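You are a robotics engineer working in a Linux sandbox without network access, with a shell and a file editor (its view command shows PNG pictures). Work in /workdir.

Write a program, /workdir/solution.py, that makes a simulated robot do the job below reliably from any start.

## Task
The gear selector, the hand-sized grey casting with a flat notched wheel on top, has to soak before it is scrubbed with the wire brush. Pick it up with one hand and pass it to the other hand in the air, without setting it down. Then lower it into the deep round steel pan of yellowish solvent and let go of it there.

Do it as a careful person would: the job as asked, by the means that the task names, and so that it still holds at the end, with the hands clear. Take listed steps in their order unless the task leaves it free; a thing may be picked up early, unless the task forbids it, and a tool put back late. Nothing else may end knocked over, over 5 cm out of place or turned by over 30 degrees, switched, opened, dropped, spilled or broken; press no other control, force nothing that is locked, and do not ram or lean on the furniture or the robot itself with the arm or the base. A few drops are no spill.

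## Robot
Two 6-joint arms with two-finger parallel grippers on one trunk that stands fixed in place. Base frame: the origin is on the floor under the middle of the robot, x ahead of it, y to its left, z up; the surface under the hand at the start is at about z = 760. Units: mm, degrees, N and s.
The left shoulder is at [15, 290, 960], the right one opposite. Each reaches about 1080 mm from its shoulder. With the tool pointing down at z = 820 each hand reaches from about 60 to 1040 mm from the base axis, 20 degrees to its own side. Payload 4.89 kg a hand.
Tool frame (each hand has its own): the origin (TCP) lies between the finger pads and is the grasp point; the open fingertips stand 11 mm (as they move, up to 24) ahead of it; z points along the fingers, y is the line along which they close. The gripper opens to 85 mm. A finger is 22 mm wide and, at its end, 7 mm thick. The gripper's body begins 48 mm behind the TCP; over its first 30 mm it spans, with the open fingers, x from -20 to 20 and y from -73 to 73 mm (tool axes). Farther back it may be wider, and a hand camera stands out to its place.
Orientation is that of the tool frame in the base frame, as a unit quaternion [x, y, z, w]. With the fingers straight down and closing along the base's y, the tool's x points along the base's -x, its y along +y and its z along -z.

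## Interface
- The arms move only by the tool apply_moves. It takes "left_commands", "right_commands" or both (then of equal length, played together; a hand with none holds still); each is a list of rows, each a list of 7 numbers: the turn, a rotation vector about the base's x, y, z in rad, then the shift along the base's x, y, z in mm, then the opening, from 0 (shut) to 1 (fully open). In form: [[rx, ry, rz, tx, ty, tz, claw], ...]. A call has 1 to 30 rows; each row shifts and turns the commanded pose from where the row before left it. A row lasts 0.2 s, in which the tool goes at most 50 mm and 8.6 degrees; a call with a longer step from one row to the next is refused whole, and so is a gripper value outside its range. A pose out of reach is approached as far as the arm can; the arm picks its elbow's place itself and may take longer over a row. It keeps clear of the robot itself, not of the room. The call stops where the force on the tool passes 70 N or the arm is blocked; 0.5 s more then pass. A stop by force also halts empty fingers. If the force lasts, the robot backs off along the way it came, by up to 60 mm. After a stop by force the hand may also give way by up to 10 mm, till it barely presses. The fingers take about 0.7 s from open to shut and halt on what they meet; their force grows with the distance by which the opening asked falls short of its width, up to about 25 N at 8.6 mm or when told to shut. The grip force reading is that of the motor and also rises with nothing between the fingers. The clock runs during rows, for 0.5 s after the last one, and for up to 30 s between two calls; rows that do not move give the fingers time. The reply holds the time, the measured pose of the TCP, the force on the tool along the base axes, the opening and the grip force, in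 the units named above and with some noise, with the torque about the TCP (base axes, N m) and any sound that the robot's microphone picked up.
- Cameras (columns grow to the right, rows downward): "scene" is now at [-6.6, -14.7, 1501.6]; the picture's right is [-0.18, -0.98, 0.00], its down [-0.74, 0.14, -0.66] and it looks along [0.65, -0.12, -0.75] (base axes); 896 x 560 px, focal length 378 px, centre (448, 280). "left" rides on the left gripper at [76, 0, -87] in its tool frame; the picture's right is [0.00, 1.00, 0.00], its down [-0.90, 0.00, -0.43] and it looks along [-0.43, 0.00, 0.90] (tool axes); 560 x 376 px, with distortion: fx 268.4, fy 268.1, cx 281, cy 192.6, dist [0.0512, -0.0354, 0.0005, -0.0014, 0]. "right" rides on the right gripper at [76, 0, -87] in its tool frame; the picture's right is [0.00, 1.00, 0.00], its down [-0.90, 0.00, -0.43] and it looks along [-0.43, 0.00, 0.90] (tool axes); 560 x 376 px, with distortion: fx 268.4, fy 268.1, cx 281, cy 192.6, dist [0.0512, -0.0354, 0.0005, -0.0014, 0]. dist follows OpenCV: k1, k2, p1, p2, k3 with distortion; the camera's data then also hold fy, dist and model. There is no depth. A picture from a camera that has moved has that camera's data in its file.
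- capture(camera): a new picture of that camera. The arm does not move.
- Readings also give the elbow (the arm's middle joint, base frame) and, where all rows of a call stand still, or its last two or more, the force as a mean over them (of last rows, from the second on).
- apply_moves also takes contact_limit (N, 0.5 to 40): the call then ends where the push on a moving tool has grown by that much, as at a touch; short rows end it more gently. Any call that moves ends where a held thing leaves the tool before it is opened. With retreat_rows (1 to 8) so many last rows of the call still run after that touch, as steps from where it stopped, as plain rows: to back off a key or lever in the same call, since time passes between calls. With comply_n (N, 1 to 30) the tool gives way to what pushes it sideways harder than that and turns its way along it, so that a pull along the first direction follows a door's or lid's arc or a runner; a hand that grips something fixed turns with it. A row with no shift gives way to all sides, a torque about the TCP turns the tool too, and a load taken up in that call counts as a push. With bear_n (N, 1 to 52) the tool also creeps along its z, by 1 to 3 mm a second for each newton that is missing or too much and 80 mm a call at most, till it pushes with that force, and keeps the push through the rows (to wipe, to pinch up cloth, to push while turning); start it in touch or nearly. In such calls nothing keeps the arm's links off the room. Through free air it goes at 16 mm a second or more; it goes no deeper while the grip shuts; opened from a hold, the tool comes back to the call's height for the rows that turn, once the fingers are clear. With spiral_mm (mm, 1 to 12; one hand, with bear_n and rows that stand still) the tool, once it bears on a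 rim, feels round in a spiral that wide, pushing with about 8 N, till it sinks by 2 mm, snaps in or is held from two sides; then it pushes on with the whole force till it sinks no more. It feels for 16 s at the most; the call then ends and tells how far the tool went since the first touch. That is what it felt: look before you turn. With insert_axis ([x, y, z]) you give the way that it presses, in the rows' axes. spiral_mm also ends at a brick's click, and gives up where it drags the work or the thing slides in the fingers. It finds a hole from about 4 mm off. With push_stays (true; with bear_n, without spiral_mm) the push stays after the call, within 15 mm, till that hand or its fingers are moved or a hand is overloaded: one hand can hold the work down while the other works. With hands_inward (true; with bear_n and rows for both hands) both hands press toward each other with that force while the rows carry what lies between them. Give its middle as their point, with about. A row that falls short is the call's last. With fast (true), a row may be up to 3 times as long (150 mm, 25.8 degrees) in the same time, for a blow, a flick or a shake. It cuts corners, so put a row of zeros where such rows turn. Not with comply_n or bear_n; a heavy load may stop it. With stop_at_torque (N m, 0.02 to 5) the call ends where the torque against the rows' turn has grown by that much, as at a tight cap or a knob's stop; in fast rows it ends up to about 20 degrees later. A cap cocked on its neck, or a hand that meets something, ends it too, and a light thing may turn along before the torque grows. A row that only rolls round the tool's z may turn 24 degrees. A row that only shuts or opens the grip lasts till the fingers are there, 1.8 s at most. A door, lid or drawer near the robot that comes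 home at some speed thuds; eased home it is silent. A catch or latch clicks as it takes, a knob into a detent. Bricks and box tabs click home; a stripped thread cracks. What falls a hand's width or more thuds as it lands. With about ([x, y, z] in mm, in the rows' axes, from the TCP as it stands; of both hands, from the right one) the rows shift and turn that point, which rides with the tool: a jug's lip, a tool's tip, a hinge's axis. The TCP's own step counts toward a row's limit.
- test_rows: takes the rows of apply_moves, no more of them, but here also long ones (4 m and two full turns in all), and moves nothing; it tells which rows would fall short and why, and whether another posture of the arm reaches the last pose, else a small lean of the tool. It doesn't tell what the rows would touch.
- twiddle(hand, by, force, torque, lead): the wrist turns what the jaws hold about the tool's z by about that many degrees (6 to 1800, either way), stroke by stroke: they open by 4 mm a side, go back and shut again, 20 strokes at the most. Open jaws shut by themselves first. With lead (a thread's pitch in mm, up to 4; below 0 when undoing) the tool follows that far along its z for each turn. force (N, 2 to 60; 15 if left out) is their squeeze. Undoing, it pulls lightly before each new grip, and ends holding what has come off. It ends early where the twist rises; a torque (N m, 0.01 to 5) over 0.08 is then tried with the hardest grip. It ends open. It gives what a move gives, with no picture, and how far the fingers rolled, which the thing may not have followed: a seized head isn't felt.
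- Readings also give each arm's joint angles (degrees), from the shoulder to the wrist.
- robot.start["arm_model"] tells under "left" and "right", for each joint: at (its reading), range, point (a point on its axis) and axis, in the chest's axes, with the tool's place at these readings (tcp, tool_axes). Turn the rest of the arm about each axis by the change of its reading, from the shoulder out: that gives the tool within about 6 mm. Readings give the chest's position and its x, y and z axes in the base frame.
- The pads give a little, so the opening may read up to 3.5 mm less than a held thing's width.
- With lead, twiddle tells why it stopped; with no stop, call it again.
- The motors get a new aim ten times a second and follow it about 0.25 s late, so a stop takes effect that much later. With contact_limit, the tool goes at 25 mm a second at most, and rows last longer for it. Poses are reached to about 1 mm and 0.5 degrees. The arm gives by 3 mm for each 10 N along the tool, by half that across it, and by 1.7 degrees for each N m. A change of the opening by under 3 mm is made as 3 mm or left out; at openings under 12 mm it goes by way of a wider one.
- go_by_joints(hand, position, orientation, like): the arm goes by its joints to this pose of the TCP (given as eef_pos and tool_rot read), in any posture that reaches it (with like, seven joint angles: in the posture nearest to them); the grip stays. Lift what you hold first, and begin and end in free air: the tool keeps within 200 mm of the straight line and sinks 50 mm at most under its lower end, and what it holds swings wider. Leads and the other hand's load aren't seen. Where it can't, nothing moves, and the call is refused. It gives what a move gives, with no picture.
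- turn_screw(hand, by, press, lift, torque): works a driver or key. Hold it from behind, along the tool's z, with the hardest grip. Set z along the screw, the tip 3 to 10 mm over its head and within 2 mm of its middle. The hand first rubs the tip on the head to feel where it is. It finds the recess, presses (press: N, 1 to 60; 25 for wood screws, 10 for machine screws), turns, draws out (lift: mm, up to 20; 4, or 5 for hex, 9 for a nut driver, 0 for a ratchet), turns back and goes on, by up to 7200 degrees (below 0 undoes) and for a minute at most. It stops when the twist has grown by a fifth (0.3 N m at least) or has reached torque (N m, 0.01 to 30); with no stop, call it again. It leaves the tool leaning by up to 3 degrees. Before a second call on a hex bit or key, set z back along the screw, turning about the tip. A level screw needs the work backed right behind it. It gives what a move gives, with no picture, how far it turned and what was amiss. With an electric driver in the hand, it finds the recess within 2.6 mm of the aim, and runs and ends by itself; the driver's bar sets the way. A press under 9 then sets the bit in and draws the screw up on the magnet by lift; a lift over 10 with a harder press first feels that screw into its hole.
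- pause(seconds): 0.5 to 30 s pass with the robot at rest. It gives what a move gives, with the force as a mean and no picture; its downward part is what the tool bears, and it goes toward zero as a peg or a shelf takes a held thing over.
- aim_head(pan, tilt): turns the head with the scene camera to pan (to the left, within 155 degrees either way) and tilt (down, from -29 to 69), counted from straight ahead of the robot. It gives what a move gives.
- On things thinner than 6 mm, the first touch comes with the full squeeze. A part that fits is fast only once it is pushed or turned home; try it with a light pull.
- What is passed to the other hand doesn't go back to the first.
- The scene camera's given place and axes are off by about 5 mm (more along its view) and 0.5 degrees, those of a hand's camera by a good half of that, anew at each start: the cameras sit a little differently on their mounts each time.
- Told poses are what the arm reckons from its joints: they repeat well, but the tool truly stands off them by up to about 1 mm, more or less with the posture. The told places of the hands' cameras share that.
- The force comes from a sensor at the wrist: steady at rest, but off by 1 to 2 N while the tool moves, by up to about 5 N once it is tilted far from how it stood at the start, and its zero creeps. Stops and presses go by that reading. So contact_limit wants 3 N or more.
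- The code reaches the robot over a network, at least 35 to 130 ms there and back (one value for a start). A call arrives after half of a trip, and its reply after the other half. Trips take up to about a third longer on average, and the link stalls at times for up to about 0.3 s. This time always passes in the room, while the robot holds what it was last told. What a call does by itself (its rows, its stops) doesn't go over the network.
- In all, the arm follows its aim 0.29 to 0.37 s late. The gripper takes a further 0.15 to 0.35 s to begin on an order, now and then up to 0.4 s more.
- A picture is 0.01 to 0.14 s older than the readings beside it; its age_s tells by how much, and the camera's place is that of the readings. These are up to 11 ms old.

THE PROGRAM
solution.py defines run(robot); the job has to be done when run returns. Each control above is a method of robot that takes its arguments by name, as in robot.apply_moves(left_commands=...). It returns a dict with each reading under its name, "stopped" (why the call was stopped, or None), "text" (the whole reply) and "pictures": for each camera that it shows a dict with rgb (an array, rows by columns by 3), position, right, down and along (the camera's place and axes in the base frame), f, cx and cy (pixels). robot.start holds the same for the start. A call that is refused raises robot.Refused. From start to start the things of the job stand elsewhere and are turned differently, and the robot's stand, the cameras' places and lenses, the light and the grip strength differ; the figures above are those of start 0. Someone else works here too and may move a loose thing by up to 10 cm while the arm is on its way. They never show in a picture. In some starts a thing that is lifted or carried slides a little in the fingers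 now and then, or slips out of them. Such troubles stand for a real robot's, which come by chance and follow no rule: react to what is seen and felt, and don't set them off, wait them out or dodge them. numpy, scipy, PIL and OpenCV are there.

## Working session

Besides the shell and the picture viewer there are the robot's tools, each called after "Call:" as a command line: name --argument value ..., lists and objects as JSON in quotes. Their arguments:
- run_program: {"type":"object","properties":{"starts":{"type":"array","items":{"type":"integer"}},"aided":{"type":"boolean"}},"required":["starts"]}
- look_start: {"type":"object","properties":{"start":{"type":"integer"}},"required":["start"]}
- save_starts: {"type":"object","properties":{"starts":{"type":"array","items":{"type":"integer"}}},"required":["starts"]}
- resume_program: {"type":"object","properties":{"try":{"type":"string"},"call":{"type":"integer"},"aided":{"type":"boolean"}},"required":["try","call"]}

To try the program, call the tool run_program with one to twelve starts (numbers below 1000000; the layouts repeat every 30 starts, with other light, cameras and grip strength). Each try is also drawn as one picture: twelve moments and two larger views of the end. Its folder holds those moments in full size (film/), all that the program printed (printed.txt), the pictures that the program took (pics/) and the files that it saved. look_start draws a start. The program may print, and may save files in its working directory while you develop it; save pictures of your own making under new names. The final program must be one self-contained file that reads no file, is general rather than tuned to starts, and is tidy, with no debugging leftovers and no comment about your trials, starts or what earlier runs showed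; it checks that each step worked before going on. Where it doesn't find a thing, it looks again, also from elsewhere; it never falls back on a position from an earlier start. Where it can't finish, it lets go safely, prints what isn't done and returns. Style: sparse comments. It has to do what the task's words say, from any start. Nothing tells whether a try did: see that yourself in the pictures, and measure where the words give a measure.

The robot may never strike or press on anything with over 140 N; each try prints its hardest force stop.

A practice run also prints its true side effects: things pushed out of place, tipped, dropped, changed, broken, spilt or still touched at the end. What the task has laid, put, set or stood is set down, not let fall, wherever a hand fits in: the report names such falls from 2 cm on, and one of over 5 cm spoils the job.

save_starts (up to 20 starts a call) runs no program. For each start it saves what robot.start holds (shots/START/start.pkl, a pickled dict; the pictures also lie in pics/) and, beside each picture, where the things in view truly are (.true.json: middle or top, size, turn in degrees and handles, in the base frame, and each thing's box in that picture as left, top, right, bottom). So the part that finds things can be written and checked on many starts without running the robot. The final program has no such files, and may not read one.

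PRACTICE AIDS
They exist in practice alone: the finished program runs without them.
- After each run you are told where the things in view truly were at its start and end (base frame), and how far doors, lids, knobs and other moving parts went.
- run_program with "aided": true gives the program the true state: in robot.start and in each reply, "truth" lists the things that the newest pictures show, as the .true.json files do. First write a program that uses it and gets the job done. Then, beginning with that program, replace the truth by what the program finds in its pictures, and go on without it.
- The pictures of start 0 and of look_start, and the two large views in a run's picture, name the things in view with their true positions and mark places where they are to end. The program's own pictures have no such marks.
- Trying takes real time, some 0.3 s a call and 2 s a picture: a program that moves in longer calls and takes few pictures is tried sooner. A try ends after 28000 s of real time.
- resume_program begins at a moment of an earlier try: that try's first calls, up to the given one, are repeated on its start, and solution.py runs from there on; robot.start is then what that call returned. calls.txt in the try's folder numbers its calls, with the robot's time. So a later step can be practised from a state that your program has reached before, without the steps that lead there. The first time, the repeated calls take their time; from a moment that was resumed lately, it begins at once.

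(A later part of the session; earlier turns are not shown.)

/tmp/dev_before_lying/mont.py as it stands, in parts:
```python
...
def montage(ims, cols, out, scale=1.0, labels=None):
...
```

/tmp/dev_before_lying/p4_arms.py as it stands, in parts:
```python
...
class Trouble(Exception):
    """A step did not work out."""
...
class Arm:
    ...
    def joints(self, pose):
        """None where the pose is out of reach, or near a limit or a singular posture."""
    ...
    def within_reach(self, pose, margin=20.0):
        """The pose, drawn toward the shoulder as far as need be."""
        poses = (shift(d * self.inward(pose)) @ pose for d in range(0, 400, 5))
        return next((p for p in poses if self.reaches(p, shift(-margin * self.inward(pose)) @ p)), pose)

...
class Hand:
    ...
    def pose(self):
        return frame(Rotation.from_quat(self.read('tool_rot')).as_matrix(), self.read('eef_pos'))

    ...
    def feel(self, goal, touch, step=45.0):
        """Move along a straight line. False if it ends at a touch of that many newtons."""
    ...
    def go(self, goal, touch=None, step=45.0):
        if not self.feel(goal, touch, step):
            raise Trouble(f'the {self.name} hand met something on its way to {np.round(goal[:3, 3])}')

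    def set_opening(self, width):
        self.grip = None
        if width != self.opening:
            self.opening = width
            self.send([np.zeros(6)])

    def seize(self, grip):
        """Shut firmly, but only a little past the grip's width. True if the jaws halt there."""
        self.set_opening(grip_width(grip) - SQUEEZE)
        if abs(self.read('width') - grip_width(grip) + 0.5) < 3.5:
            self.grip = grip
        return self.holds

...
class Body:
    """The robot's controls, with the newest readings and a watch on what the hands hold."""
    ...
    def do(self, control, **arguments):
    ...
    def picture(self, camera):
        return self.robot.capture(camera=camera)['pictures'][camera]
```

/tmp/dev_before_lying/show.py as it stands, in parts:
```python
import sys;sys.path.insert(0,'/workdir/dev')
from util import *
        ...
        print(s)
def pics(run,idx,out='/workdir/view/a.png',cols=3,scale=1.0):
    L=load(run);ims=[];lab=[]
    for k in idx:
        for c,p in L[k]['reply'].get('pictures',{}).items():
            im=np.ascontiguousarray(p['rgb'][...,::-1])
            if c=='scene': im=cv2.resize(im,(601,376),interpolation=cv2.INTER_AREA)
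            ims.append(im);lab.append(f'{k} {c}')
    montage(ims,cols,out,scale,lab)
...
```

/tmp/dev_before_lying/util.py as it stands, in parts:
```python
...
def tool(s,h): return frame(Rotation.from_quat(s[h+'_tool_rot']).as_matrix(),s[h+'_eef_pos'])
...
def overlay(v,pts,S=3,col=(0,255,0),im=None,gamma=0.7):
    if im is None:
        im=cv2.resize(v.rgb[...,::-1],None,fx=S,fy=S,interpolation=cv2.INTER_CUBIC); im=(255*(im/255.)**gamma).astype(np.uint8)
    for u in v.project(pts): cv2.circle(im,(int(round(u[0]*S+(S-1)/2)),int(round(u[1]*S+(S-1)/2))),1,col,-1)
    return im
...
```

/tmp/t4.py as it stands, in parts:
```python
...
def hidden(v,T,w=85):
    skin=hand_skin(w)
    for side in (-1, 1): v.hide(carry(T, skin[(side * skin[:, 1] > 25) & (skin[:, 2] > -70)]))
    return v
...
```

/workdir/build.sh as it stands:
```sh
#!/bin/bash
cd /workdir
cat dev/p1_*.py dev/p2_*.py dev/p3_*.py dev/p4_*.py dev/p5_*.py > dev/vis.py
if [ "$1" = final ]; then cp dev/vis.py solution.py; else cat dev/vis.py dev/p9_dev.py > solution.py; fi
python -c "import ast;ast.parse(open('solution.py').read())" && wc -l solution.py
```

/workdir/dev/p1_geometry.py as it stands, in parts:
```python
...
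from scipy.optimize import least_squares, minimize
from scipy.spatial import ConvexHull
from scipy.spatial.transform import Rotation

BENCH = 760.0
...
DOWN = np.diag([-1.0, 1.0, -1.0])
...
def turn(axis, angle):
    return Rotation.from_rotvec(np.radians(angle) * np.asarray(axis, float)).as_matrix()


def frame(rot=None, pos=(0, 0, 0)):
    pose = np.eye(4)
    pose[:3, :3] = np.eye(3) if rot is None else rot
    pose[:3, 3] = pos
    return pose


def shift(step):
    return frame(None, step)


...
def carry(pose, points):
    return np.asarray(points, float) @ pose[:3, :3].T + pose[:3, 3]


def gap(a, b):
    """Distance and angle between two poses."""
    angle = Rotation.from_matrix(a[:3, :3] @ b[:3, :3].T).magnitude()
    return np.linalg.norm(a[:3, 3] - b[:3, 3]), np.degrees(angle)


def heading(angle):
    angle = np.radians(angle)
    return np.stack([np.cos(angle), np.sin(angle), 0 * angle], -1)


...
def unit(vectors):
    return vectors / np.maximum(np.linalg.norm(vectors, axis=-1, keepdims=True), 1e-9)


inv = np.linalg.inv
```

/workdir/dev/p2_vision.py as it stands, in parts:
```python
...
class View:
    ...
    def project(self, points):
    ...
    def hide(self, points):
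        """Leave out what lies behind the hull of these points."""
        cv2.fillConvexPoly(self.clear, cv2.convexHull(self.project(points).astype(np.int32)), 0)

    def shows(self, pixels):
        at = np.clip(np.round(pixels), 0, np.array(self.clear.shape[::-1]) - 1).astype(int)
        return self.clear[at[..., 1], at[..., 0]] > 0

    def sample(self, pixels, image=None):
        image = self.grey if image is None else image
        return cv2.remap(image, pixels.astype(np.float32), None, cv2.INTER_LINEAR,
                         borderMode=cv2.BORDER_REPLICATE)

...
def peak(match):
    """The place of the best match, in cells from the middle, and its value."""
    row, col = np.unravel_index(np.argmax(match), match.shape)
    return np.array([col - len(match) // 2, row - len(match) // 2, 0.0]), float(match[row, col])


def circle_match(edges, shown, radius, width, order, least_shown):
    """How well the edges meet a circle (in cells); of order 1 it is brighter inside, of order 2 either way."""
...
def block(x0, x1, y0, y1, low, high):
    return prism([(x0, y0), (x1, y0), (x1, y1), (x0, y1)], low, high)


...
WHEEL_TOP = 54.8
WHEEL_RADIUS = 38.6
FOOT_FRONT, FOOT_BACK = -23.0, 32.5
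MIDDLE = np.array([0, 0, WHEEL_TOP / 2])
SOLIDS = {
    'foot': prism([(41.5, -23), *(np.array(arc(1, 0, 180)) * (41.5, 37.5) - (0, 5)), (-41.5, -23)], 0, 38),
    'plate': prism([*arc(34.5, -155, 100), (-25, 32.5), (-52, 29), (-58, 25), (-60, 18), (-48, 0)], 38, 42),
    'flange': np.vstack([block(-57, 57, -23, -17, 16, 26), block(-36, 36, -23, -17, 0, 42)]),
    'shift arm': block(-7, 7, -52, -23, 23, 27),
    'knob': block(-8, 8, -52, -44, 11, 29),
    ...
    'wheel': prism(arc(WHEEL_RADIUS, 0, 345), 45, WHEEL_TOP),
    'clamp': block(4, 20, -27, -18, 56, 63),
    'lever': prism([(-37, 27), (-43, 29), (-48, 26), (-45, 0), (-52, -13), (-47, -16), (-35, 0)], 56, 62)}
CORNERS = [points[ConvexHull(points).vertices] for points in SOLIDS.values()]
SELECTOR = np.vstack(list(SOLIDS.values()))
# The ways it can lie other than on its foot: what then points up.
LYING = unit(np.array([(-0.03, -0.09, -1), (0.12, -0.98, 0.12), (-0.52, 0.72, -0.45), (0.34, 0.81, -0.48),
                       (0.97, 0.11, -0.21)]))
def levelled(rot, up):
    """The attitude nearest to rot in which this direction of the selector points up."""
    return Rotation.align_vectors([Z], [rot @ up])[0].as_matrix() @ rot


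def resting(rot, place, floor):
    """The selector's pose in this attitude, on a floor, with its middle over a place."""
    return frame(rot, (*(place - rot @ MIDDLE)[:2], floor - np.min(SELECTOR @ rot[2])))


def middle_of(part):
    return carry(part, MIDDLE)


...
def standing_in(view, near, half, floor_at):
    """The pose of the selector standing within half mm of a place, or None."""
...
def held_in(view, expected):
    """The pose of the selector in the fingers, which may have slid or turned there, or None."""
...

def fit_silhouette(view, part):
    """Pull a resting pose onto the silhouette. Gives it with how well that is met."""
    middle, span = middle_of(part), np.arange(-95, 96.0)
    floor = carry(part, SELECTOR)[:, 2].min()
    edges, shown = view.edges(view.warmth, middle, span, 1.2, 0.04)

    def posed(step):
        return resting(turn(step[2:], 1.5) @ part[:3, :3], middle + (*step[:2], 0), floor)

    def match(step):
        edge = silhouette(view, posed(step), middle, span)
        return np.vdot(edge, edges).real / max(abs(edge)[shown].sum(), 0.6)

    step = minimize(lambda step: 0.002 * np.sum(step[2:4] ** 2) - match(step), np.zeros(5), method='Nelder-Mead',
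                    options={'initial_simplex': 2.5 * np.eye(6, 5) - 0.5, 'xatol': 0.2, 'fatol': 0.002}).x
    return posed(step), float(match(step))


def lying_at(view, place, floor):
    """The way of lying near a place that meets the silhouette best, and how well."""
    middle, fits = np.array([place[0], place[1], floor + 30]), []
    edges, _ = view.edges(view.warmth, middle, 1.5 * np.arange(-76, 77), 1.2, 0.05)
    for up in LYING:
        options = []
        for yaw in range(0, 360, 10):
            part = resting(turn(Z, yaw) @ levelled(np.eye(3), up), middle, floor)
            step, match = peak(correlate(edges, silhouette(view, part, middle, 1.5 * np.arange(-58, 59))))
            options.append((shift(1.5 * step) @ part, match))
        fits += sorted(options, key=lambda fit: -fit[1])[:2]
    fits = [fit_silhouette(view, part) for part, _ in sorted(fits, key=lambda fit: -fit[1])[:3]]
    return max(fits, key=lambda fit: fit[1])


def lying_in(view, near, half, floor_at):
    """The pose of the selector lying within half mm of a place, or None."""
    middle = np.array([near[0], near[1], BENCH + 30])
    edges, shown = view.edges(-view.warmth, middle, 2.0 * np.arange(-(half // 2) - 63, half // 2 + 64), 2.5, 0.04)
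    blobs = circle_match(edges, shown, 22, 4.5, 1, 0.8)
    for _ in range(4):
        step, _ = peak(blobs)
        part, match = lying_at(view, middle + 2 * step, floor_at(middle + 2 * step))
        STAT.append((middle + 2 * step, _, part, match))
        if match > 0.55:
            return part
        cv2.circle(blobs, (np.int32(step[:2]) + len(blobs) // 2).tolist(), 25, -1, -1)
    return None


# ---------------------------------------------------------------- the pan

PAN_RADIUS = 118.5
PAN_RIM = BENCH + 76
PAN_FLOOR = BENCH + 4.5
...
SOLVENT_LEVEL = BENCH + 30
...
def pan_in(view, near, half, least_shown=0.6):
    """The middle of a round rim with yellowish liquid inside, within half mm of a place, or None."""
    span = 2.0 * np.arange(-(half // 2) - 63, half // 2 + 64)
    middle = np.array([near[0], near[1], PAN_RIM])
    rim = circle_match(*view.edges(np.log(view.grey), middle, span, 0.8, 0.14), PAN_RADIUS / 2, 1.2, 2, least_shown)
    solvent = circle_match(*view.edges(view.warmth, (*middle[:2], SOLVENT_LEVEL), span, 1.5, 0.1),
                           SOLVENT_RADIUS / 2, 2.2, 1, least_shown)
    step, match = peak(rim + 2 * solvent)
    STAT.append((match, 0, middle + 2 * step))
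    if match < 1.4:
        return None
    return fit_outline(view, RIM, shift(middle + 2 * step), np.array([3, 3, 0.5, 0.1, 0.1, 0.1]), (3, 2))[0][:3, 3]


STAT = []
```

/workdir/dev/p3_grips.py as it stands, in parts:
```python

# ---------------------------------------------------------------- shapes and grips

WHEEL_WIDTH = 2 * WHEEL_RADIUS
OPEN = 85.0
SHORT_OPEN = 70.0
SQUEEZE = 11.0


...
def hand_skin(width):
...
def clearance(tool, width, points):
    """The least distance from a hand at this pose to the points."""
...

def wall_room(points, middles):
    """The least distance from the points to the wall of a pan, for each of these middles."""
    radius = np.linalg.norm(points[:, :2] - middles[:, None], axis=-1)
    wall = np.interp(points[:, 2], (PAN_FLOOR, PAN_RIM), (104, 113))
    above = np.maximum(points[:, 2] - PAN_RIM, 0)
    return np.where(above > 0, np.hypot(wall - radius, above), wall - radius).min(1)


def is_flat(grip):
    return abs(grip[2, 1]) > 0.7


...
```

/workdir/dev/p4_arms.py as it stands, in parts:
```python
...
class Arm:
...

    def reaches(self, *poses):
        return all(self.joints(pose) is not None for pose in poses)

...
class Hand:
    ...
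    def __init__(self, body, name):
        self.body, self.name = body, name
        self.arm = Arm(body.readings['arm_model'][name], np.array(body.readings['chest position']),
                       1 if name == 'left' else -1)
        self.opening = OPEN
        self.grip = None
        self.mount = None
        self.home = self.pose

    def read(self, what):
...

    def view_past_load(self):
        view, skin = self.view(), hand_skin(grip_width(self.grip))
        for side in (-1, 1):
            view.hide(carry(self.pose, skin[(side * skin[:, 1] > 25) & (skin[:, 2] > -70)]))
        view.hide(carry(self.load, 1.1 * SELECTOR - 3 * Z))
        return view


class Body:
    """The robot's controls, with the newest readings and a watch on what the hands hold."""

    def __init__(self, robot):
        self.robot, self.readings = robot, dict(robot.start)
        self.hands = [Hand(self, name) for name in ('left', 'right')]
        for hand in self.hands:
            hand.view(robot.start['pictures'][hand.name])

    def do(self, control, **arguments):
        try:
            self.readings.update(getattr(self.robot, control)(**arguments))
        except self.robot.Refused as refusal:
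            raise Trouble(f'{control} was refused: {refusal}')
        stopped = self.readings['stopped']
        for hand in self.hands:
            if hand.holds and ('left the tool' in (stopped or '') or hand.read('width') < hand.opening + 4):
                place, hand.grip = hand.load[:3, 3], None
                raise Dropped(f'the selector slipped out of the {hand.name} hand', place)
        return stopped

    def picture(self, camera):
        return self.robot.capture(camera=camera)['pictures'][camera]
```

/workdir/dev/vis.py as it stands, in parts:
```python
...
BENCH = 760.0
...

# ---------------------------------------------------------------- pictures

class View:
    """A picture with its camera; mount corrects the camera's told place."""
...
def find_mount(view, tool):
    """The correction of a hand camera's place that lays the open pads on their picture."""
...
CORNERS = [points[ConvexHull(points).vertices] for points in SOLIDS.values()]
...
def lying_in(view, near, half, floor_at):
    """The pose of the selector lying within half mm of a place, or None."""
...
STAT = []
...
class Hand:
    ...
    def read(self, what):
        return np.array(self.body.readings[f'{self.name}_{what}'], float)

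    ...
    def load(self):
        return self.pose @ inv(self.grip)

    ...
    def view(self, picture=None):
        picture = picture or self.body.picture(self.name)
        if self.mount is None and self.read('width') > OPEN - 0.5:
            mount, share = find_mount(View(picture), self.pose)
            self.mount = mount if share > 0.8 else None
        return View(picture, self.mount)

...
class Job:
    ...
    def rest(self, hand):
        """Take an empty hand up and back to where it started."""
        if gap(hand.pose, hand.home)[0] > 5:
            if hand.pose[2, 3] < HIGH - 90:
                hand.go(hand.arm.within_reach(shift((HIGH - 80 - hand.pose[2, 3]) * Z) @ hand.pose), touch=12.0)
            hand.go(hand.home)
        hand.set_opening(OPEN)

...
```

```bash
cd /workdir && python - <<'E'
s=open('dev/p2_vision.py').read()
s=s.replace('''    return posed(step), float(match(step))
''','''    metal = np.median(view.sample(view.project(carry(posed(step), [SOLIDS['foot'] * 0.8 + 4 * Z])), view.warmth))
    around = view.project([middle + 68 * heading(np.arange(0, 360, 5.0))])
    free = (view.sample(around, view.warmth) > metal + 0.03)[view.shows(around)]
    return posed(step), float(match(step) * np.sum(free) / max(len(free), 1))
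''')
s=s.replace("if match > 0.55:","if match > 0.95:")
s=s.replace("# The ways it can lie other than on its foot: what then points up.\nLYING = unit(np.array([(-0.03","# What points up in each of the ways that it can rest.\nRESTS = unit(np.array([(0, 0, 1), (-0.03").replace("in LYING","in RESTS")
s=s.replace("block(4, 20, -27, -18, 56, 63)","block(4, 20, -27, -18, 56, 62)").replace("(-35, 0)], 56, 62)","(-35, 0)], 56, 60)")
open('dev/p2_vision.py','w').write(s)
E
./build.sh; python /tmp/t4.py
```

```text
1023 solution.py
014 0                2.3s tilt 174  | blob 0.60 m 0.90 err [0.2 0.9 3.3] 2.5deg | blob 0.37 m 0.42 | blob 0.30 m 0.39 | blob 0.27 m 0.34
014 1                2.3s tilt 174  | blob 0.61 m 0.88 err [0.3 0.3 2.2] 2.0deg | blob 0.24 m 0.37 err [-15.8  18.    2.2] 94.6deg | blob 0.17 m 0.06 | blob 0.16 m 0.10
014 2                2.3s tilt 174  | blob 0.53 m 0.82 err [0.4 0.8 2.4] 1.8deg | blob 0.24 m 0.29 err [-30.   27.    1.9] 176.6deg | blob 0.18 m 0.05 | blob 0.17 m 0.37 err [-0.3 -8.1 12.5] 67.0deg
014 3                2.5s tilt 174  | blob 0.48 m 0.74 err [0.2 0.3 0.5] 1.6deg | blob 0.32 m 0.32 | blob 0.29 m 0.31 err [18.4 -9.4 -6.9] 177.2deg | blob 0.29 m 0.50
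014 4                2.5s tilt 174  | blob 0.50 m 0.72 err [-0.9  0.9  2. ] 3.0deg | blob 0.38 m 0.78 err [-0.6  0.8  1.5] 2.8deg | blob 0.30 m 0.24 | blob 0.26 m 0.40
014 5                2.5s tilt 174  | blob 0.59 m 0.77 err [ 1.2 -0.1  1.6] 2.1deg | blob 0.18 m 0.22 | blob 0.15 m 0.07 | blob 0.15 m 0.34 err [-18.    5.7  12.5] 174.4deg
014 6                2.4s tilt 174  | blob 0.47 m 0.40 | blob 0.46 m 0.82 err [-0.7 -0.   1.1] 2.1deg | blob 0.26 m 0.29 | blob 0.25 m 0.30
014 7                2.4s tilt 174  | blob 0.47 m 0.68 err [-0.1  0.8  1.3] 1.4deg | blob 0.44 m 0.69 err [0.  0.6 1.2] 1.7deg | blob 0.40 m 0.26 | blob 0.39 m 0.27
014 8                2.4s tilt 174  | blob 0.35 m 0.38 | blob 0.35 m 0.27 err [ 5. 32. -5.] 179.9deg | blob 0.24 m 0.39 | blob 0.21 m 0.16 err [ 37.5 -11.4  24.5] 131.4deg
010_start0 3         2.5s tilt 0  | blob 0.42 m 0.61 err [1.2 2.4 1.5] 3.6deg | blob 0.39 m 0.42 | blob 0.39 m 0.26 | blob 0.35 m 0.29
010_start0 6         2.3s tilt 0  | blob 0.55 m 0.75 err [-2.  -0.9  0.5] 0.7deg | blob 0.51 m 0.37 | blob 0.50 m 0.44 | blob 0.43 m 0.32
010_start0 20        2.4s tilt 0  | blob 0.55 m 0.77 err [-1.7 -1.2  2. ] 3.9deg | blob 0.55 m 0.37 | blob 0.50 m 0.42 | blob 0.43 m 0.33
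010_start1 3         2.3s not in view  | blob 0.31 m 0.31 | blob 0.30 m 0.24 | blob 0.30 m 0.16 | blob 0.30 m 0.17
010_start1 6         2.3s tilt 0  | blob 0.54 m 0.53 | blob 0.48 m 0.72 err [0.8 0.8 1.1] 2.0deg | blob 0.45 m 0.78 err [0.1 0.9 1.8] 2.8deg | blob 0.41 m 0.65
010_start1 38        2.4s tilt 0  | blob 0.51 m 0.52 | blob 0.50 m 0.77 err [1.4 1.9 0.9] 1.5deg | blob 0.46 m 0.39 | blob 0.43 m 0.74 err [1.5 2.  0.8] 1.3deg
010_start1 55        2.5s tilt 0  | blob 0.53 m 0.47 | blob 0.49 m 0.77 err [1.  1.2 0.4] 1.4deg | blob 0.41 m 0.76 err [0.6 1.3 0.8] 2.0deg | blob 0.40 m 0.42
010_start12 3        2.9s tilt 0  | blob 0.35 m 0.31 | blob 0.34 m 0.34 | blob 0.33 m 0.27 | blob 0.31 m 0.36
010_start12 6        2.5s tilt 0  | blob 0.50 m 0.70 err [-0.4  0.   1.3] 1.9deg | blob 0.42 m 0.59 | blob 0.39 m 0.34 | blob 0.35 m 0.50
010_start12 42       2.5s tilt 85  | blob 0.47 m 0.40 err [ 5.1  4.2 -0.2] 9.4deg | blob 0.41 m 0.37 | blob 0.38 m 0.36 | blob 0.35 m 0.36
010_start15 3        2.6s not in view  | blob 0.46 m 0.47 | blob 0.37 m 0.19 | blob 0.33 m 0.35 | blob 0.31 m 0.22
010_start15 6        2.6s tilt 0  | blob 0.48 m 0.75 err [-2.3 -1.1  0.4] 1.0deg | blob 0.48 m 0.39 | blob 0.47 m 0.36 | blob 0.45 m 0.51
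010_start15 20       2.5s tilt 0  | blob 0.52 m 0.79 err [-2.5 -1.6  0.6] 2.1deg | blob 0.50 m 0.37 | blob 0.41 m 0.40 | blob 0.38 m 0.33
010_start15 61       2.4s tilt 0  | blob 0.76 m 0.85 err [ 0.  -1.2  2.9] 3.4deg | blob 0.37 m 0.21 | blob 0.34 m 0.19 | blob 0.32 m 0.36
010_start2 3         2.6s not in view  | blob 0.42 m 0.37 | blob 0.38 m 0.17 | blob 0.37 m 0.24 | blob 0.35 m 0.39
010_start2 6         2.7s tilt 0  | blob 0.54 m 0.80 err [-1.2  0.7  0.2] 2.1deg | blob 0.52 m 0.43 | blob 0.50 m 0.41 | blob 0.49 m 0.54
010_start22 3        2.8s not in view  | blob 0.43 m 0.44 | blob 0.39 m 0.28 | blob 0.38 m 0.32 | blob 0.32 m 0.42
010_start22 6        2.9s tilt 0  | blob 0.47 m 0.32 | blob 0.45 m 0.76 err [-1.4 -0.4  1.3] 2.1deg | blob 0.41 m 0.51 | blob 0.38 m 0.35
010_start22 24       2.8s tilt 0  | blob 0.52 m 0.43 | blob 0.51 m 0.75 err [-1.4 -0.2  1.1] 1.9deg | blob 0.39 m 0.44 | blob 0.35 m 0.49
010_start22 38       2.6s tilt 0  | blob 0.49 m 0.77 err [-2.6  0.3  3. ] 4.0deg | blob 0.44 m 0.31 | blob 0.41 m 0.31 | blob 0.37 m 0.49
010_start22 74       2.7s tilt 84  | blob 0.47 m 0.53 err [-0.2  0.8  1.1] 3.3deg | blob 0.42 m 0.38 | blob 0.38 m 0.46 | blob 0.35 m 0.31
010_start27 3        2.6s tilt 0  | blob 0.46 m 0.45 err [20.3 -1.2 19.4] 139.1deg | blob 0.43 m 0.71 err [-1.5  0.2  1.1] 2.6deg | blob 0.43 m 0.34 | blob 0.35 m 0.24
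010_start27 5        2.7s tilt 0  | blob 0.53 m 0.76 err [-2.   0.3  0.7] 1.6deg | blob 0.50 m 0.36 | blob 0.47 m 0.78 err [-2.5 -0.1  1.3] 1.8deg | blob 0.40 m 0.30
010_start27 50       2.5s tilt 84  | blob 0.50 m 0.57 err [ 0.7 -0.6  0.9] 5.5deg | blob 0.41 m 0.41 | blob 0.41 m 0.38 | blob 0.37 m 0.30
010_start9 3         2.5s tilt 0  | blob 0.50 m 0.83 err [0.4 1.4 1. ] 1.8deg | blob 0.49 m 0.51 | blob 0.35 m 0.19 | blob 0.34 m 0.37
010_start9 6         2.2s tilt 0  | blob 0.54 m 0.43 | blob 0.48 m 0.72 err [-0.8  0.5  3.8] 4.9deg | blob 0.48 m 0.55 | blob 0.45 m 0.54
```

```bash
cd /workdir && cat > /tmp/t5.py <<'E'
import sys;sys.path.insert(0,'/workdir/dev');sys.path.insert(0,'/tmp')
from show import *
from t4 import hidden
import vis
ims=[];lab=[]
for r,k in (('010_start1',6),('010_start12',6),('010_start9',6),('010_start2',6)):
    L=load(r);st={}
    for l in L[:k+1]: st.update(l['reply'])
    M=find_mount(View(L[0]['reply']['pictures']['left']),tool(L[0]['reply'],'left'))[0]
    v=hidden(View(L[k]['reply']['pictures']['left'],M),tool(st,'left'));vis.STAT.clear()
    lying_in(v,np.add(st['left_eef_pos'],(50,0,0)),330,lambda p:BENCH)
    im=overlay(v,np.zeros((0,3)),1.5)
    im[cv2.resize(v.clear,im.shape[1::-1],interpolation=0)==0]//=3
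    for p,b,part,m in vis.STAT:
        for c in CORNERS: cv2.polylines(im,[cv2.convexHull(np.int32(1.5*v.project(carry(part,c))))],True,(0,255,0),1)
        cv2.putText(im,f'{m:.2f}',np.int32(1.5*v.project(p)).tolist(),0,0.7,(0,0,255),2)
    ims.append(im);lab.append(r)
montage(ims,2,'view/a.png',1,lab)
E
python /tmp/t5.py
```

```text
(no output)
```

View /workdir/view/a.png

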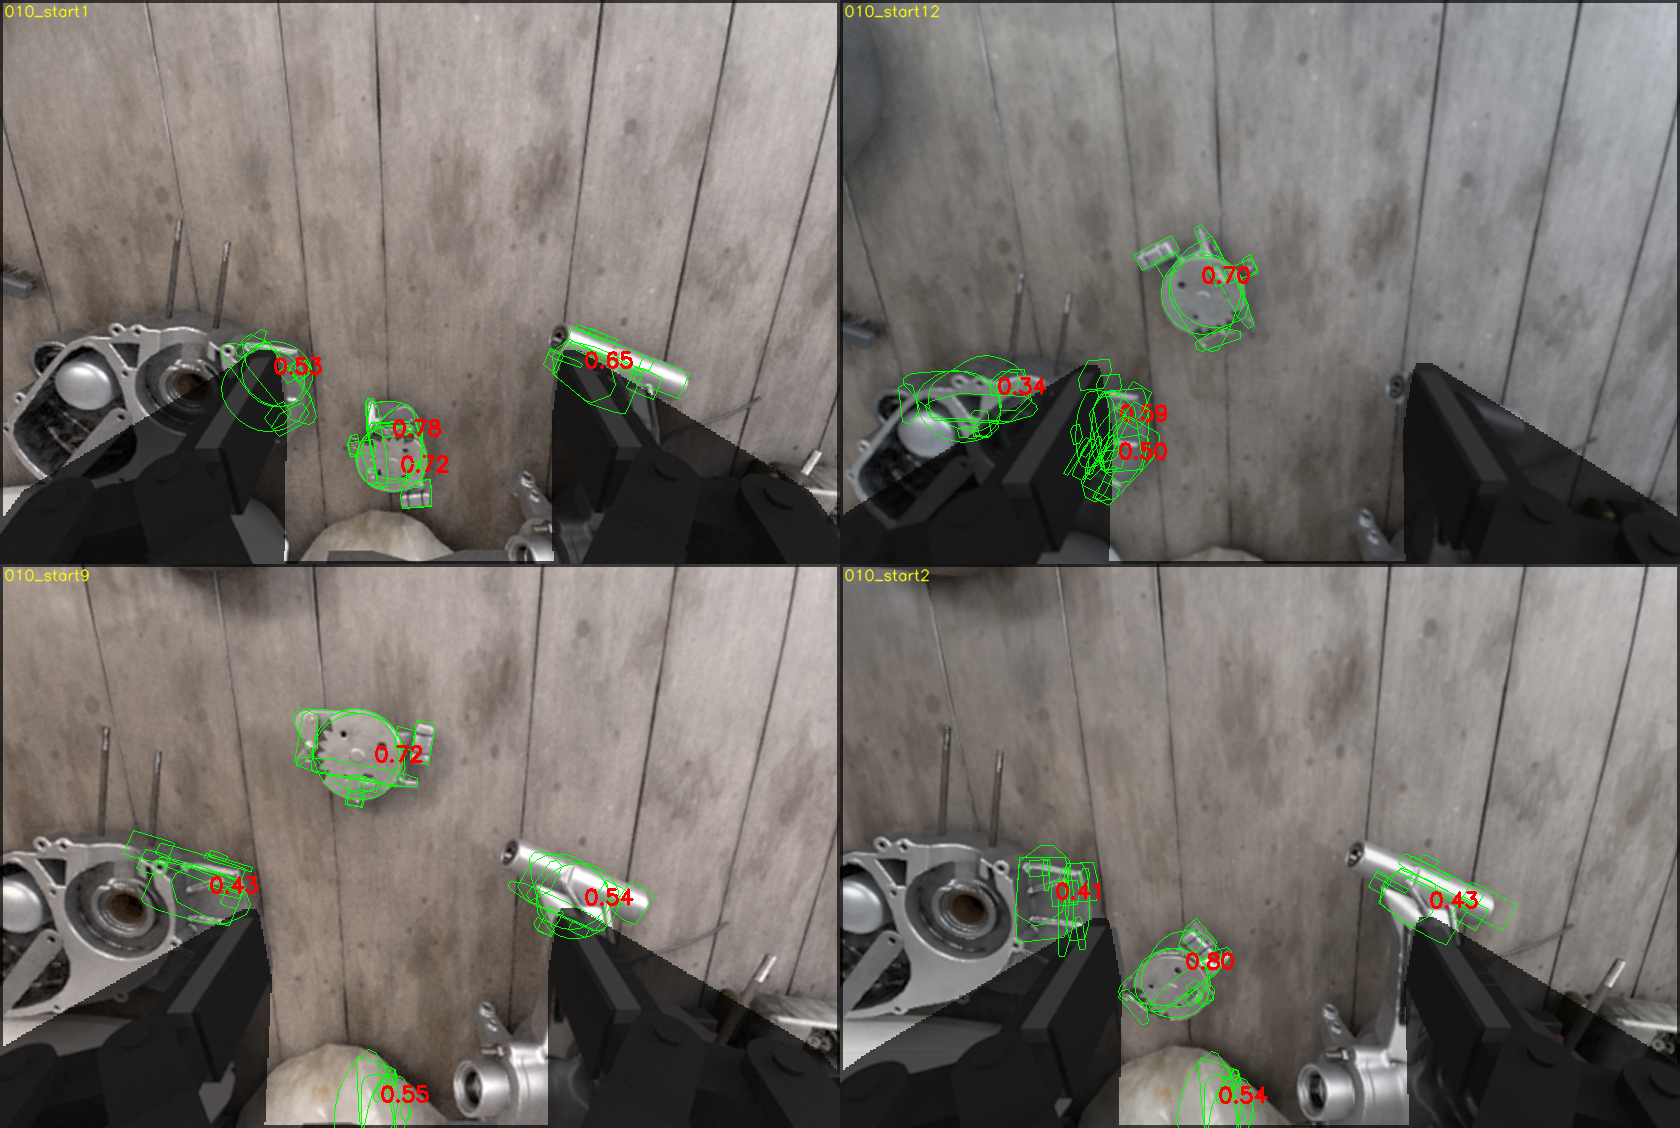

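```bash
cd /workdir && python - <<'E'
s=open('dev/p2_vision.py').read()
s=s.replace('def fit_silhouette(view, part):','def fit_silhouette(view, part, least_shown=0.9):')
s=s.replace("max(abs(edge)[shown].sum(), 0.6)","max(abs(edge)[shown].sum(), least_shown)")
i=s.index('def lying_in');j=s.index('# ---------------------------------------------------------------- the pan')
s=s[:i]+'''def lying_in(view, near, half, floor_at):
    """The pose of the selector resting any way up within half mm of a place, or None."""
    middle = np.array([near[0], near[1], BENCH + 30])
    edges, shown = view.edges(-view.warmth, middle, 2.0 * np.arange(-(half // 2) - 63, half // 2 + 64), 2.5, 0.04)
    blobs, fits = circle_match(edges, shown, 22, 4.5, 1, 0.9), []
    for _ in range(5):
        step, _ = peak(blobs)
        fits.append(lying_at(view, middle + 2 * step, floor_at(middle + 2 * step)))
        cv2.circle(blobs, (np.int32(step[:2]) + len(blobs) // 2).tolist(), 20, -1, -1)
    part, match = max(fits, key=lambda fit: fit[1])
    STAT.append([round(f[1], 2) for f in fits])
    return part if match > 0.58 else None


'''+s[j:]
s=s.replace("    STAT.append((match, 0, middle + 2 * step))\n","")
s=s.replace('''

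STAT = []
''','''

def covered_share(view, pan):
    """How much of the solvent is hidden by grey metal."""
    def warmth(radii, z):
        points = [[*pan[:2], z] + r * heading(np.arange(0, 360, 6.0)) for r in radii]
        return view.sample(view.project(points), view.warmth)

    inside = warmth(np.sqrt(np.linspace(20, 90 ** 2, 30)), SOLVENT_LEVEL)
    return float(np.mean(inside < 0.7 * np.median(warmth([112], PAN_RIM - 10)) + 0.3 * np.percentile(inside, 85)))


STAT = []
''')
open('dev/p2_vision.py','w').write(s)

s=open('dev/p3_grips.py').read()
i=s.index('def is_flat')
s=s[:i].replace("WHEEL_WIDTH = 2 * WHEEL_RADIUS\nOPEN = 85.0\nSHORT_OPEN = 70.0\nSQUEEZE = 11.0\n","OPEN = 85.0\nSQUEEZE = 11.0\nBELOW_WHEEL = np.vstack([points for name, points in SOLIDS.items() if name != 'wheel'])\n")
s=s.replace('shapes and grips\n','grips\n# A grip is a tool pose in the selector\'s frame.\n')
s+='''def kind(grip):
    """'flat' is on the wheel's top and the foot's sole, 'rim' on the wheel's rim, 'foot' on the foot's walls."""
    return 'flat' if abs(grip[2, 1]) > 0.7 else 'rim' if grip[2, 3] > MIDDLE[2] else 'foot'


def grip_width(grip):
    return {'flat': WHEEL_TOP, 'rim': 2 * WHEEL_RADIUS, 'foot': FOOT_BACK - FOOT_FRONT}[kind(grip)]


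def ajar(grip):
    return min(grip_width(grip) + 15, OPEN)


def approach(grip):
    """The way along which a grip comes to the selector, its lean left out."""
    return {'flat': unit(grip[:3, 2] * (1, 1, 0)), 'rim': -Z, 'foot': Z}[kind(grip)]


def both_ways(grip):
    return grip, grip @ frame(turn(Z, 180))


def own_room(grip):
    """The room between a hand and the selector, apart from where the pads are meant to touch."""
    if kind(grip) == 'rim':
        return clearance(grip, grip_width(grip), BELOW_WHEEL) + 2
    return min(clearance(grip, width, SELECTOR) for width in (grip_width(grip) + 10, ajar(grip))) - 1


def rim_grips():
    """The plainest first."""
    options = [(abs(lean + 3) + 2 * abs(side) + 0.8 * min(abs(across - 100), 6 + abs(across - 65)), across, lean, side)
               for across in range(60, 116, 5) for lean in range(-45, 46, 5) for side in (-10, -5, 0, 5, 10)]
    for _, across, lean, side in sorted(options):
        rot = turn(Z, across - 90) @ turn(Y, -lean) @ turn(X, side) @ DOWN
        depth = 3.5 - abs(lean) / 8 - abs(side) / 3
        yield frame(rot, 50 * Z + depth * rot[:, 2])


def foot_grips():
    for lean in range(-35, 36, 5):
        yield frame(turn(Y, lean), (0, (FOOT_FRONT + FOOT_BACK) / 2, -1 - abs(lean) / 10))


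def flat_grips(sides, radius):
    """Those whose upper finger passes the fittings, each with its room there."""
    fittings = np.vstack([SOLIDS[name] for name in ('clamp', 'lever', 'cable block')])
    for side, offset in itertools.product(sides, (0, -4.5, 4.5, -9, 9)):
        out = heading(float(side))
        grip = frame(np.column_stack([np.cross(out, Z), Z, -out]), MIDDLE + radius * out + offset * np.cross(Z, out))
        room = clearance(grip, WHEEL_TOP + 2, fittings[fittings[:, 2] > WHEEL_TOP])
        if room > 2:
            yield room - 0.1 * abs(offset), grip


def first_grips(part):
    """Grips that take the selector off the bench, the best first."""
    if part[2, 2] > 0.9:
        return rim_grips()
    grips = [(5, grip) for grip in foot_grips()] + list(flat_grips(range(0, 360, 5), 16))
    grips = [(np.degrees(np.arccos(-part[2, :3] @ grip[:3, 2] * 0.999)) - 5 * min(room, 5), grip) for room, grip in grips]
    return [grip for cost, grip in sorted(grips, key=lambda option: option[0]) if cost < 25]


def second_grips(first):
    """Grips for the second hand, each with its room beside the first; the roomiest first."""
    skin = carry(first, hand_skin(grip_width(first)))
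    skin = skin[np.linalg.norm(skin - MIDDLE, axis=1) < 190]
    options = list(flat_grips((*range(65, 121, 5), *range(225, 251, 5)), 28))
    if kind(first) == 'flat':
        options += [(9, grip) for grip in rim_grips() if -grip[2, 2] > 0.97 and abs(grip[2, 1]) < 0.01
                    and own_room(grip) > 2]
    grips = []
    for room, grip in options:
        if -0.75 < approach(grip) @ approach(first) < 0.2 and abs(grip[:3, 2] @ first[:3, 1]) < 0.87:
            grips += [(min(room, *(clearance(way, width, skin) for width in (grip_width(grip), ajar(grip)))), way)
                      for way in both_ways(grip)]
    return sorted((option for option in grips if option[0] > 1.5), key=lambda option: -option[0])
'''
open('dev/p3_grips.py','w').write(s)

s=open('dev/p4_arms.py').read()
s=s.replace('''    def reaches(self, *poses):''','''    def spine(self, pose):
        """Points along the middle of the links, from the shoulder to the gripper's body."""
        swing, shoulder, bend = self.joints(pose)[:3]
        rot = turn(Z, -self.sign * swing)
        elbow = self.base + self.upper * rot @ turn(Y, shoulder) @ Z
        end, aside = elbow + self.fore * rot @ turn(Y, shoulder + bend) @ Z, self.side * rot @ Y
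        corners = [self.base + aside, elbow + aside, elbow, end, end + aside,
                   *carry(pose, [-self.tool * Z, -150 * Z])]
        return np.vstack([np.linspace(a, b, 9) for a, b in zip(corners, corners[1:])])

    def reaches(self, *poses):''')
s=s.replace("        self.home = self.pose\n","        self.park = frame(DOWN, (380, 620 * self.arm.sign, 1100))\n")
i=s.index('    def view_past_load');j=s.index('class Body')
s=s[:i]+'''    def look(self):
        """A view with the fingers and what they hold left out."""
        view, skin = self.view(), hand_skin(min(self.read('width'), OPEN))
        for side in (-1, 1):
            view.hide(carry(self.pose, skin[(side * skin[:, 1] > 20) & (skin[:, 2] > -70)]))
        if self.holds:
            view.hide(carry(self.load, 1.1 * SELECTOR - 3 * Z))
        return view


'''+s[j:]
open('dev/p4_arms.py','w').write(s)
E
cat > dev/p5_job.py <<'E'


# ---------------------------------------------------------------- plans

CARRY = PAN_RIM + 25
HIGH = BENCH + 320
PASS_SLOPE = 38.0
RELEASE_SLOPE = 43.0


def back(pose, distance):
    return pose @ shift(-distance * Z)


def withdrawn(pose, distance=60.0):
    return shift(0.2 * distance * Z) @ back(pose, distance)


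def apart(a, b):
    return float(np.hypot(a[0] - b[0], a[1] - b[1]))


def at_height(tool, grip, lowest):
    """The tool pose, raised or lowered till the lowest point of the held selector is at this height."""
    return shift((lowest - carry(tool @ inv(grip), SELECTOR)[:, 2].min()) * Z) @ tool


def sloping(ahead, down, slope):
    """The selector's attitude in which one of its directions points down a slope toward x, another under it."""
    left = unit(np.cross(ahead, down))
    return turn(Y, slope) @ np.array([ahead, left, np.cross(ahead, left)])


def strain(angles):
    """How far a posture is from an easy one."""
    return np.inf if angles is None else float(np.sum(((angles[2:] - (95, 90, 90, 0)) / (50, 80, 35, 200)) ** 2))


def plan_pick(arm, part, pan, passing, blocked):
    """A grip in reach, with the camera high and on the robot's side, where the hand comes from."""
    outward, floor = unit(part[:3, 3] * (1, 1, 0)), carry(part, SELECTOR)[:, 2].min()
    for grip in first_grips(part):
        options = []
        for way in both_ways(grip):
            tool = part @ way
            if arm.reaches(tool, back(tool, 45), shift(25 * Z) @ tool) and abs(arm.joints(tool)[5]) < 162 \
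                    and all(gap(way, other)[1] > 30 for other in blocked):
                skin = np.vstack([carry(back(tool, d), hand_skin(ajar(grip))) for d in (0, 30, 60)])
                camera = carry(tool, (102, 0, -85)) - tool[:3, 3]
                if skin[:, 2].min() > floor + 6 and wall_room(skin, pan[None, :2], abs)[0] > 8:
                    options.append((2 * max(camera @ outward - 40, 0) + 3 * max(70 - camera[2], 0)
                                    + 0.2 * abs(arm.joints(tool)[5]), way))
        if options and own_room(grip) > 2 and (not passing or any(room > 4 for room, _ in second_grips(grip)[:1])):
            return min(options, key=lambda option: option[0])[1]
    return None


def plan_pass(giver, taker, pan):
    """The selector's pose for the pass, beside the pan, and the second hand's grip."""
    here, options = giver.load[:3, 3], []
    for room, grip in second_grips(giver.grip)[:4]:
        ahead, down = approach(grip), approach(giver.grip)
        slope = min(PASS_SLOPE, np.degrees(np.arccos(-ahead @ down)) / 2)
        for x, y in itertools.product((480, 540, 600, 660), range(-350, 351, 50)):
            nearest = min(apart(p, pan) for p in np.linspace(here[:2], (x, y), 20))
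            detour = (apart((x, y), pan) + apart((x, y), here) + 8 * max(PAN_RADIUS + 80 - nearest, 0)) / 200
            for direction in -taker.arm.sign * np.arange(20, 111, 15) if apart((x, y), pan) > 250 else ():
                part = resting(turn(Z, direction) @ sloping(ahead, down, slope), np.array([x, y, 0]), CARRY)
                cost = strain(giver.arm.joints(part @ giver.grip)) + strain(taker.arm.joints(part @ grip))
                options.append((cost + detour - room, part, grip))
    for cost, part, grip in sorted(options, key=lambda option: option[0]):
        giving, taking = part @ giver.grip, part @ grip
        if cost < np.inf and taker.arm.reaches(back(taking, 160)) and giver.arm.reaches(back(giving, 120)):
            links = np.vstack([taker.arm.spine(back(taking, d)) for d in (0, 160)])
            if cdist(links, giver.arm.spine(giving)).min() > 165 and links[:, 2].min() > PAN_RIM + 70:
                return part, grip
    raise Trouble('the hands find no way to meet')


def plan_release(hand, lay, place, floor):
    """The tool pose that sets the selector down at a place, with most room from a pan's wall round it."""
    grip = hand.grip
    tool = at_height(frame(lay) @ grip, grip, PAN_FLOOR)
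    skin = hand_skin(OPEN if is_tipped(lay) else ajar(grip))
    points = np.vstack([carry(tool @ inv(grip), SELECTOR), *(carry(withdrawn(tool, d), skin) for d in range(0, 61, 15))])
    middles = np.array(list(itertools.product(range(-48, 49, 3), repeat=2)), float)
    middle = middles[np.argmax(wall_room(points[points[:, 2] < PAN_RIM + 25][::2], middles))]
    options = []
    for direction in range(0, 360, 15):
        low = frame(turn(Z, direction), (place[0], place[1], floor - PAN_FLOOR)) @ shift((*-middle, 0)) @ tool
        cost = strain(hand.arm.joints(low)) + strain(hand.arm.joints(at_height(low, grip, CARRY + 40)))
        options.append((cost + gap(low, hand.pose)[1] / 60, low))
    for cost, low in sorted(options, key=lambda option: option[0]):
        if cost < np.inf and hand.arm.way(hand.pose, at_height(low, grip, CARRY + 40)):
            return low
    raise Trouble(f'the {hand.name} hand cannot reach where the selector is to go')


def is_tipped(lay):
    """Whether the selector would not stay in this attitude by itself."""
    return np.max(RESTS @ lay[2]) < 0.9


# ---------------------------------------------------------------- the job

OVERLOOKS = [(780, 150), (780, -150), (700, 450), (700, -450), (480, 200), (480, -200)]


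class Job:
    def __init__(self, robot):
        self.body = Body(robot)
        self.hands = self.body.hands
        self.pan = None
        self.last_seen = None
        self.free_place = None
        self.lay = np.eye(3)
        self.second = None
        self.blocked = []

    def floor_at(self, place):
        return PAN_FLOOR if apart(place, self.pan) < PAN_RADIUS - 20 else BENCH

    def nearest_hand(self, place):
        return min(self.hands, key=lambda hand: apart(hand.arm.base, place))

    def other(self, hand):
        return self.hands[hand is self.hands[0]]

    def rise(self, hand):
        if hand.pose[2, 3] < HIGH - 60:
            hand.go(hand.arm.within_reach(shift((HIGH - 50 - hand.pose[2, 3]) * Z) @ hand.pose), touch=15.0)

    def park(self, hand):
        """Take an empty hand up and aside."""
        if gap(hand.pose, hand.park)[0] > 10:
            self.rise(hand)
            hand.go(hand.park)
        hand.set_opening(OPEN)

    def overlook(self, hand, place, height=HIGH):
        """A view from above a place, with the other hand out of the way."""
        self.park(self.other(hand))
        self.rise(hand)
        hand.set_opening(OPEN)
        hand.go(hand.arm.within_reach(frame(turn(Y, 8) @ DOWN, (*np.clip(place[:2], (400, -450), (800, 450)), height))))
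        return hand.look()

    def find_pan(self):
        for hand in self.hands:
            self.park(hand)
        self.body.do('aim_head', pan=0, tilt=50)
        guess = pan_in(View(self.body.picture('scene')), (650, 0), 600)
        for place in ([] if guess is None else [guess + 50 * X]) + OVERLOOKS:
            self.pan = pan_in(self.overlook(self.nearest_hand(place), place), place, 300)
            if self.pan is not None:
                return
        raise Trouble('the pan is not to be seen')

    def find_selector(self):
        steps = [(0, 0, 0), (120, 0, 0), (60, 160, 0), (60, -160, 0), (-140, 0, 0)]
        for place in ([] if self.last_seen is None else list(self.last_seen + steps)) + OVERLOOKS:
            hand = self.second or self.nearest_hand(place)
            view, near = self.overlook(hand, place), hand.pose[:3, 3] + 60 * X
            part = standing_in(view, near, 330, self.floor_at)
            if part is None:
                part = lying_in(view, near, 330, self.floor_at)
                if part is not None:
                    part = self.look_again(self.overlook(hand, middle_of(part), HIGH - 45), part, 40)
            if part is not None:
                self.last_seen = middle_of(part)
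                return part
        raise Trouble('the selector is not seen anywhere')

    def look_again(self, view, part, leeway=12):
        """The selector's pose from a nearer view, or None if it is no longer there."""
        if part[2, 2] > 0.9:
            seen = standing_in(view, part[:3, 3], 130, self.floor_at)
        else:
            seen, match = fit_silhouette(view, part, 0.6)
            STAT.append(match)
            seen = seen if match > 0.55 else None
        return seen if seen is not None and gap(seen, part)[0] < leeway and gap(seen, part)[1] < leeway else None

    def choose_grip(self, part):
        """After the pass the second hand goes on; only where it cannot reach does the job begin anew."""
        if self.second:
            grip = plan_pick(self.second.arm, part, self.pan, False, self.blocked)
            if grip is not None:
                return self.second, grip
        for hand in [self.other(self.second)] if self.second else sorted(
                self.hands, key=lambda hand: apart(hand.arm.base, part[:3, 3])):
            grip = plan_pick(hand.arm, part, self.pan, True, self.blocked)
            if grip is not None:
                return hand, grip
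        self.blocked = []
        raise Trouble('no hand can take hold of the selector where it lies')

    def pick(self, part):
        """Take the selector, looking again on the way, and lift it."""
        hand, grip = self.choose_grip(part)
        self.park(self.other(hand))
        hand.set_opening(ajar(grip))
        above = hand.arm.within_reach(back(part @ grip, 130))
        hand.go(hand.arm.within_reach(shift((HIGH - 30 - above[2, 3]) * Z - 50 * unit(part[:3, 3] * (1, 1, 0))) @ above))
        for distance in (130, 45, 0):
            if not hand.feel(hand.arm.within_reach(back(part @ grip, distance), 0), 7.0 if distance else 4.0):
                self.blocked.append(grip)
                raise Trouble('the hand met something on its way to the selector')
            if distance and kind(grip) == 'rim':
                part = self.look_again(hand.view(), part)
            elif distance > 100:
                part = self.look_again(hand.look(), part)
            if part is None:
                raise Trouble('the selector is no longer where it was')
        if not hand.seize(grip):
            raise Trouble('the jaws missed the selector')
        self.lay, self.free_place, self.blocked = part[:3, :3], middle_of(part), []
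        hand.go(shift(25 * Z) @ hand.pose, step=8)
        if kind(grip) == 'rim' and not self.check_grip(hand, hand):
            raise Trouble('the wheel is not seen between the fingers')
        hand.go(hand.arm.within_reach(at_height(hand.pose, hand.grip, CARRY)), touch=10.0)

    @staticmethod
    def check_grip(hand, watcher):
        """Measure how the selector now sits in a hand, if the watcher's camera faces its wheel."""
        part = held_in(watcher.view(), hand.load) if watcher.pose[:3, 2] @ hand.load[:3, 2] < -0.5 else None
        if part is not None:
            hand.grip = inv(part) @ hand.pose
        return part is not None

    def present(self, giver, taker):
        """Carry the selector level to where the hands meet and tilt it there. Gives the grip meant for it."""
        here = giver.load[:3, 3]
        steps = [-d * unit(here * (1, 1, 0)) for d in range(20, 201, 20)]
        steps = [s for s in steps if apart(here + s, (0, 0)) > 720 and apart(here + s, self.pan) > PAN_RADIUS + 110]
        if steps:
            giver.go(shift(steps[-1]) @ giver.pose)
        part, grip = plan_pass(giver, taker, self.pan)
        level = resting(levelled(part[:3, :3], self.lay[2]), middle_of(part), CARRY) @ giver.grip
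        if giver.arm.way(giver.pose, level):
            giver.go(level)
        giver.go(part @ giver.grip)
        self.free_place = middle_of(part)
        return grip

    def hand_over(self, giver, taker):
        grip = self.present(giver, taker)
        taker.set_opening(ajar(grip))
        taker.go(taker.arm.within_reach(shift(60 * Z) @ back(giver.load @ grip, 160)))
        taker.go(back(giver.load @ grip, 90))
        for _ in range(3):
            self.check_grip(giver, taker if kind(grip) == 'rim' else giver)
            grip = next((other for _, other in second_grips(giver.grip) if gap(other, grip)[1] < 30), None)
            if grip is None:
                raise Trouble('there is no room for the second hand')
            taker.go(back(giver.load @ grip, 55), touch=6.0)
            if taker.feel(giver.load @ grip, 4.0) and taker.seize(grip):
                break
            taker.set_opening(ajar(grip))
            taker.go(back(taker.pose, 80), touch=12.0)
        else:
            raise Trouble('the second hand gets no hold')
        self.second = taker
        self.lay = np.eye(3) if kind(grip) == 'rim' else sloping(approach(grip), -Z, RELEASE_SLOPE)
        giver.set_opening(ajar(giver.grip))
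        giver.go(back(giver.pose, 45), touch=8.0)
        self.check_grip(taker, taker if kind(grip) == 'rim' else giver)
        giver.go(back(giver.pose, 75))
        self.park(giver)

    def hover(self, hand):
        """Carry the selector over the pan and see that this is still there. Gives the pose to let go in."""
        for lift in (40, 110, 110, 200, 110, 110):
            low = plan_release(hand, self.lay, self.pan, PAN_FLOOR)
            hand.go(hand.arm.within_reach(at_height(low, hand.grip, CARRY + lift)))
            seen = pan_in(hand.look(), self.pan, 130, 0.3)
            if seen is not None and apart(seen, self.pan) < 11:
                return low
            seen = pan_in(View(self.body.picture('scene')), self.pan, 150) if seen is None else seen
            self.pan = self.pan if seen is None else seen
        raise Trouble('the pan is no longer to be seen')

    def set_down(self, hand, low):
        """Lower the selector till it is felt to rest, open and draw the fingers out."""
        if hand.feel(shift(20 * Z) @ low, 5.0):
            hand.feel(shift(-12 * Z) @ low, 3.0, step=3)
        touch, grip = hand.pose, hand.grip
        if not -10 < touch[2, 3] - low[2, 3] < 18:
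            hand.go(hand.arm.within_reach(at_height(touch, grip, CARRY)), touch=15.0)
            raise Trouble('the selector did not come to rest on the bottom')
        self.last_seen = middle_of(hand.load)
        if is_tipped(self.lay):
            # It leans on the lower finger, which eases it down toward its foot.
            hand.set_opening(grip_width(grip) + 8)
            hand.feel(shift(-14 * Z) @ touch, 8.0)
            hand.set_opening(OPEN)
            hand.go(shift(-2 * Z) @ touch, touch=12.0)
        else:
            hand.set_opening(ajar(grip))
        hand.go(withdrawn(hand.pose), touch=12.0)

    def check_pan(self, hand):
        view = self.overlook(hand, self.pan + 30 * X, HIGH - 40)
        seen = pan_in(view, self.pan, 130)
        self.pan = self.pan if seen is None else seen
        STAT.append(covered_share(view, self.pan))
        if covered_share(view, self.pan) < 0.1:
            raise Trouble('the selector is not seen in the pan')
        self.park(hand)

    def attempt(self):
        if self.pan is None:
            self.find_pan()
        if not any(hand.holds for hand in self.hands):
            self.pick(self.find_selector())
        hand = next(hand for hand in self.hands if hand.holds)
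        if hand is not self.second:
            self.hand_over(hand, self.other(hand))
        self.set_down(self.second, self.hover(self.second))
        self.check_pan(self.second)

    def recover(self, for_good):
        """Draw the empty hands back. Put the selector on the bench if it is not passed yet, or for good."""
        for hand in sorted(self.hands, key=lambda hand: hand.holds):
            if hand.holds and (for_good or hand is not self.second):
                low = plan_release(hand, self.lay, self.free_place, self.floor_at(self.free_place))
                hand.go(at_height(low, hand.grip, CARRY), touch=12.0)
                self.set_down(hand, low)
            elif not hand.holds and hand.pose[2, 3] < HIGH - 60:
                hand.set_opening(min(max(hand.opening, hand.read('width') + 15), OPEN))
                hand.feel(hand.arm.within_reach(back(hand.pose, 70)), 15.0)
            if not hand.holds and (for_good or self.other(hand).holds):
                self.park(hand)

    def run(self, tries=10):
        for count in range(tries + 2):
            try:
                if count:
                    self.recover(count >= tries)
                if count >= tries:
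                    break
                return self.attempt()
            except Trouble as trouble:
                print('Trouble:', trouble)
                self.last_seen = trouble.place if isinstance(trouble, Dropped) else self.last_seen
        print('Not done: the selector was not', 'lowered into the pan.' if self.second else 'passed and put in the pan.')


def run(robot):
    Job(robot).run()
E
python - <<'E'
s=open('/workdir/dev/p3_grips.py').read()
i=s.index('def wall_room');j=s.index('def kind')
s=s[:i]+'''def wall_room(points, middles, side=np.positive):
    """The least distance from the points to the wall of a pan, for each of these middles; outside counts below 0."""
    radius = np.linalg.norm(points[:, :2] - middles[:, None], axis=-1)
    wall = np.interp(points[:, 2], (PAN_FLOOR, PAN_RIM), (104, 113))
    above = np.maximum(points[:, 2] - PAN_RIM, 0)
    return np.where(above > 0, np.hypot(wall - radius, above), side(wall - radius)).min(1)


'''+s[j:]
open('/workdir/dev/p3_grips.py','w').write(s)
s=open('/workdir/dev/p1_geometry.py').read()
s=s.replace("from scipy.spatial import ConvexHull\n","from scipy.spatial import ConvexHull\nfrom scipy.spatial.distance import cdist\n")
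open('/workdir/dev/p1_geometry.py','w').write(s)
E
cd /workdir; ./build.sh
```

```text
1146 solution.py
```

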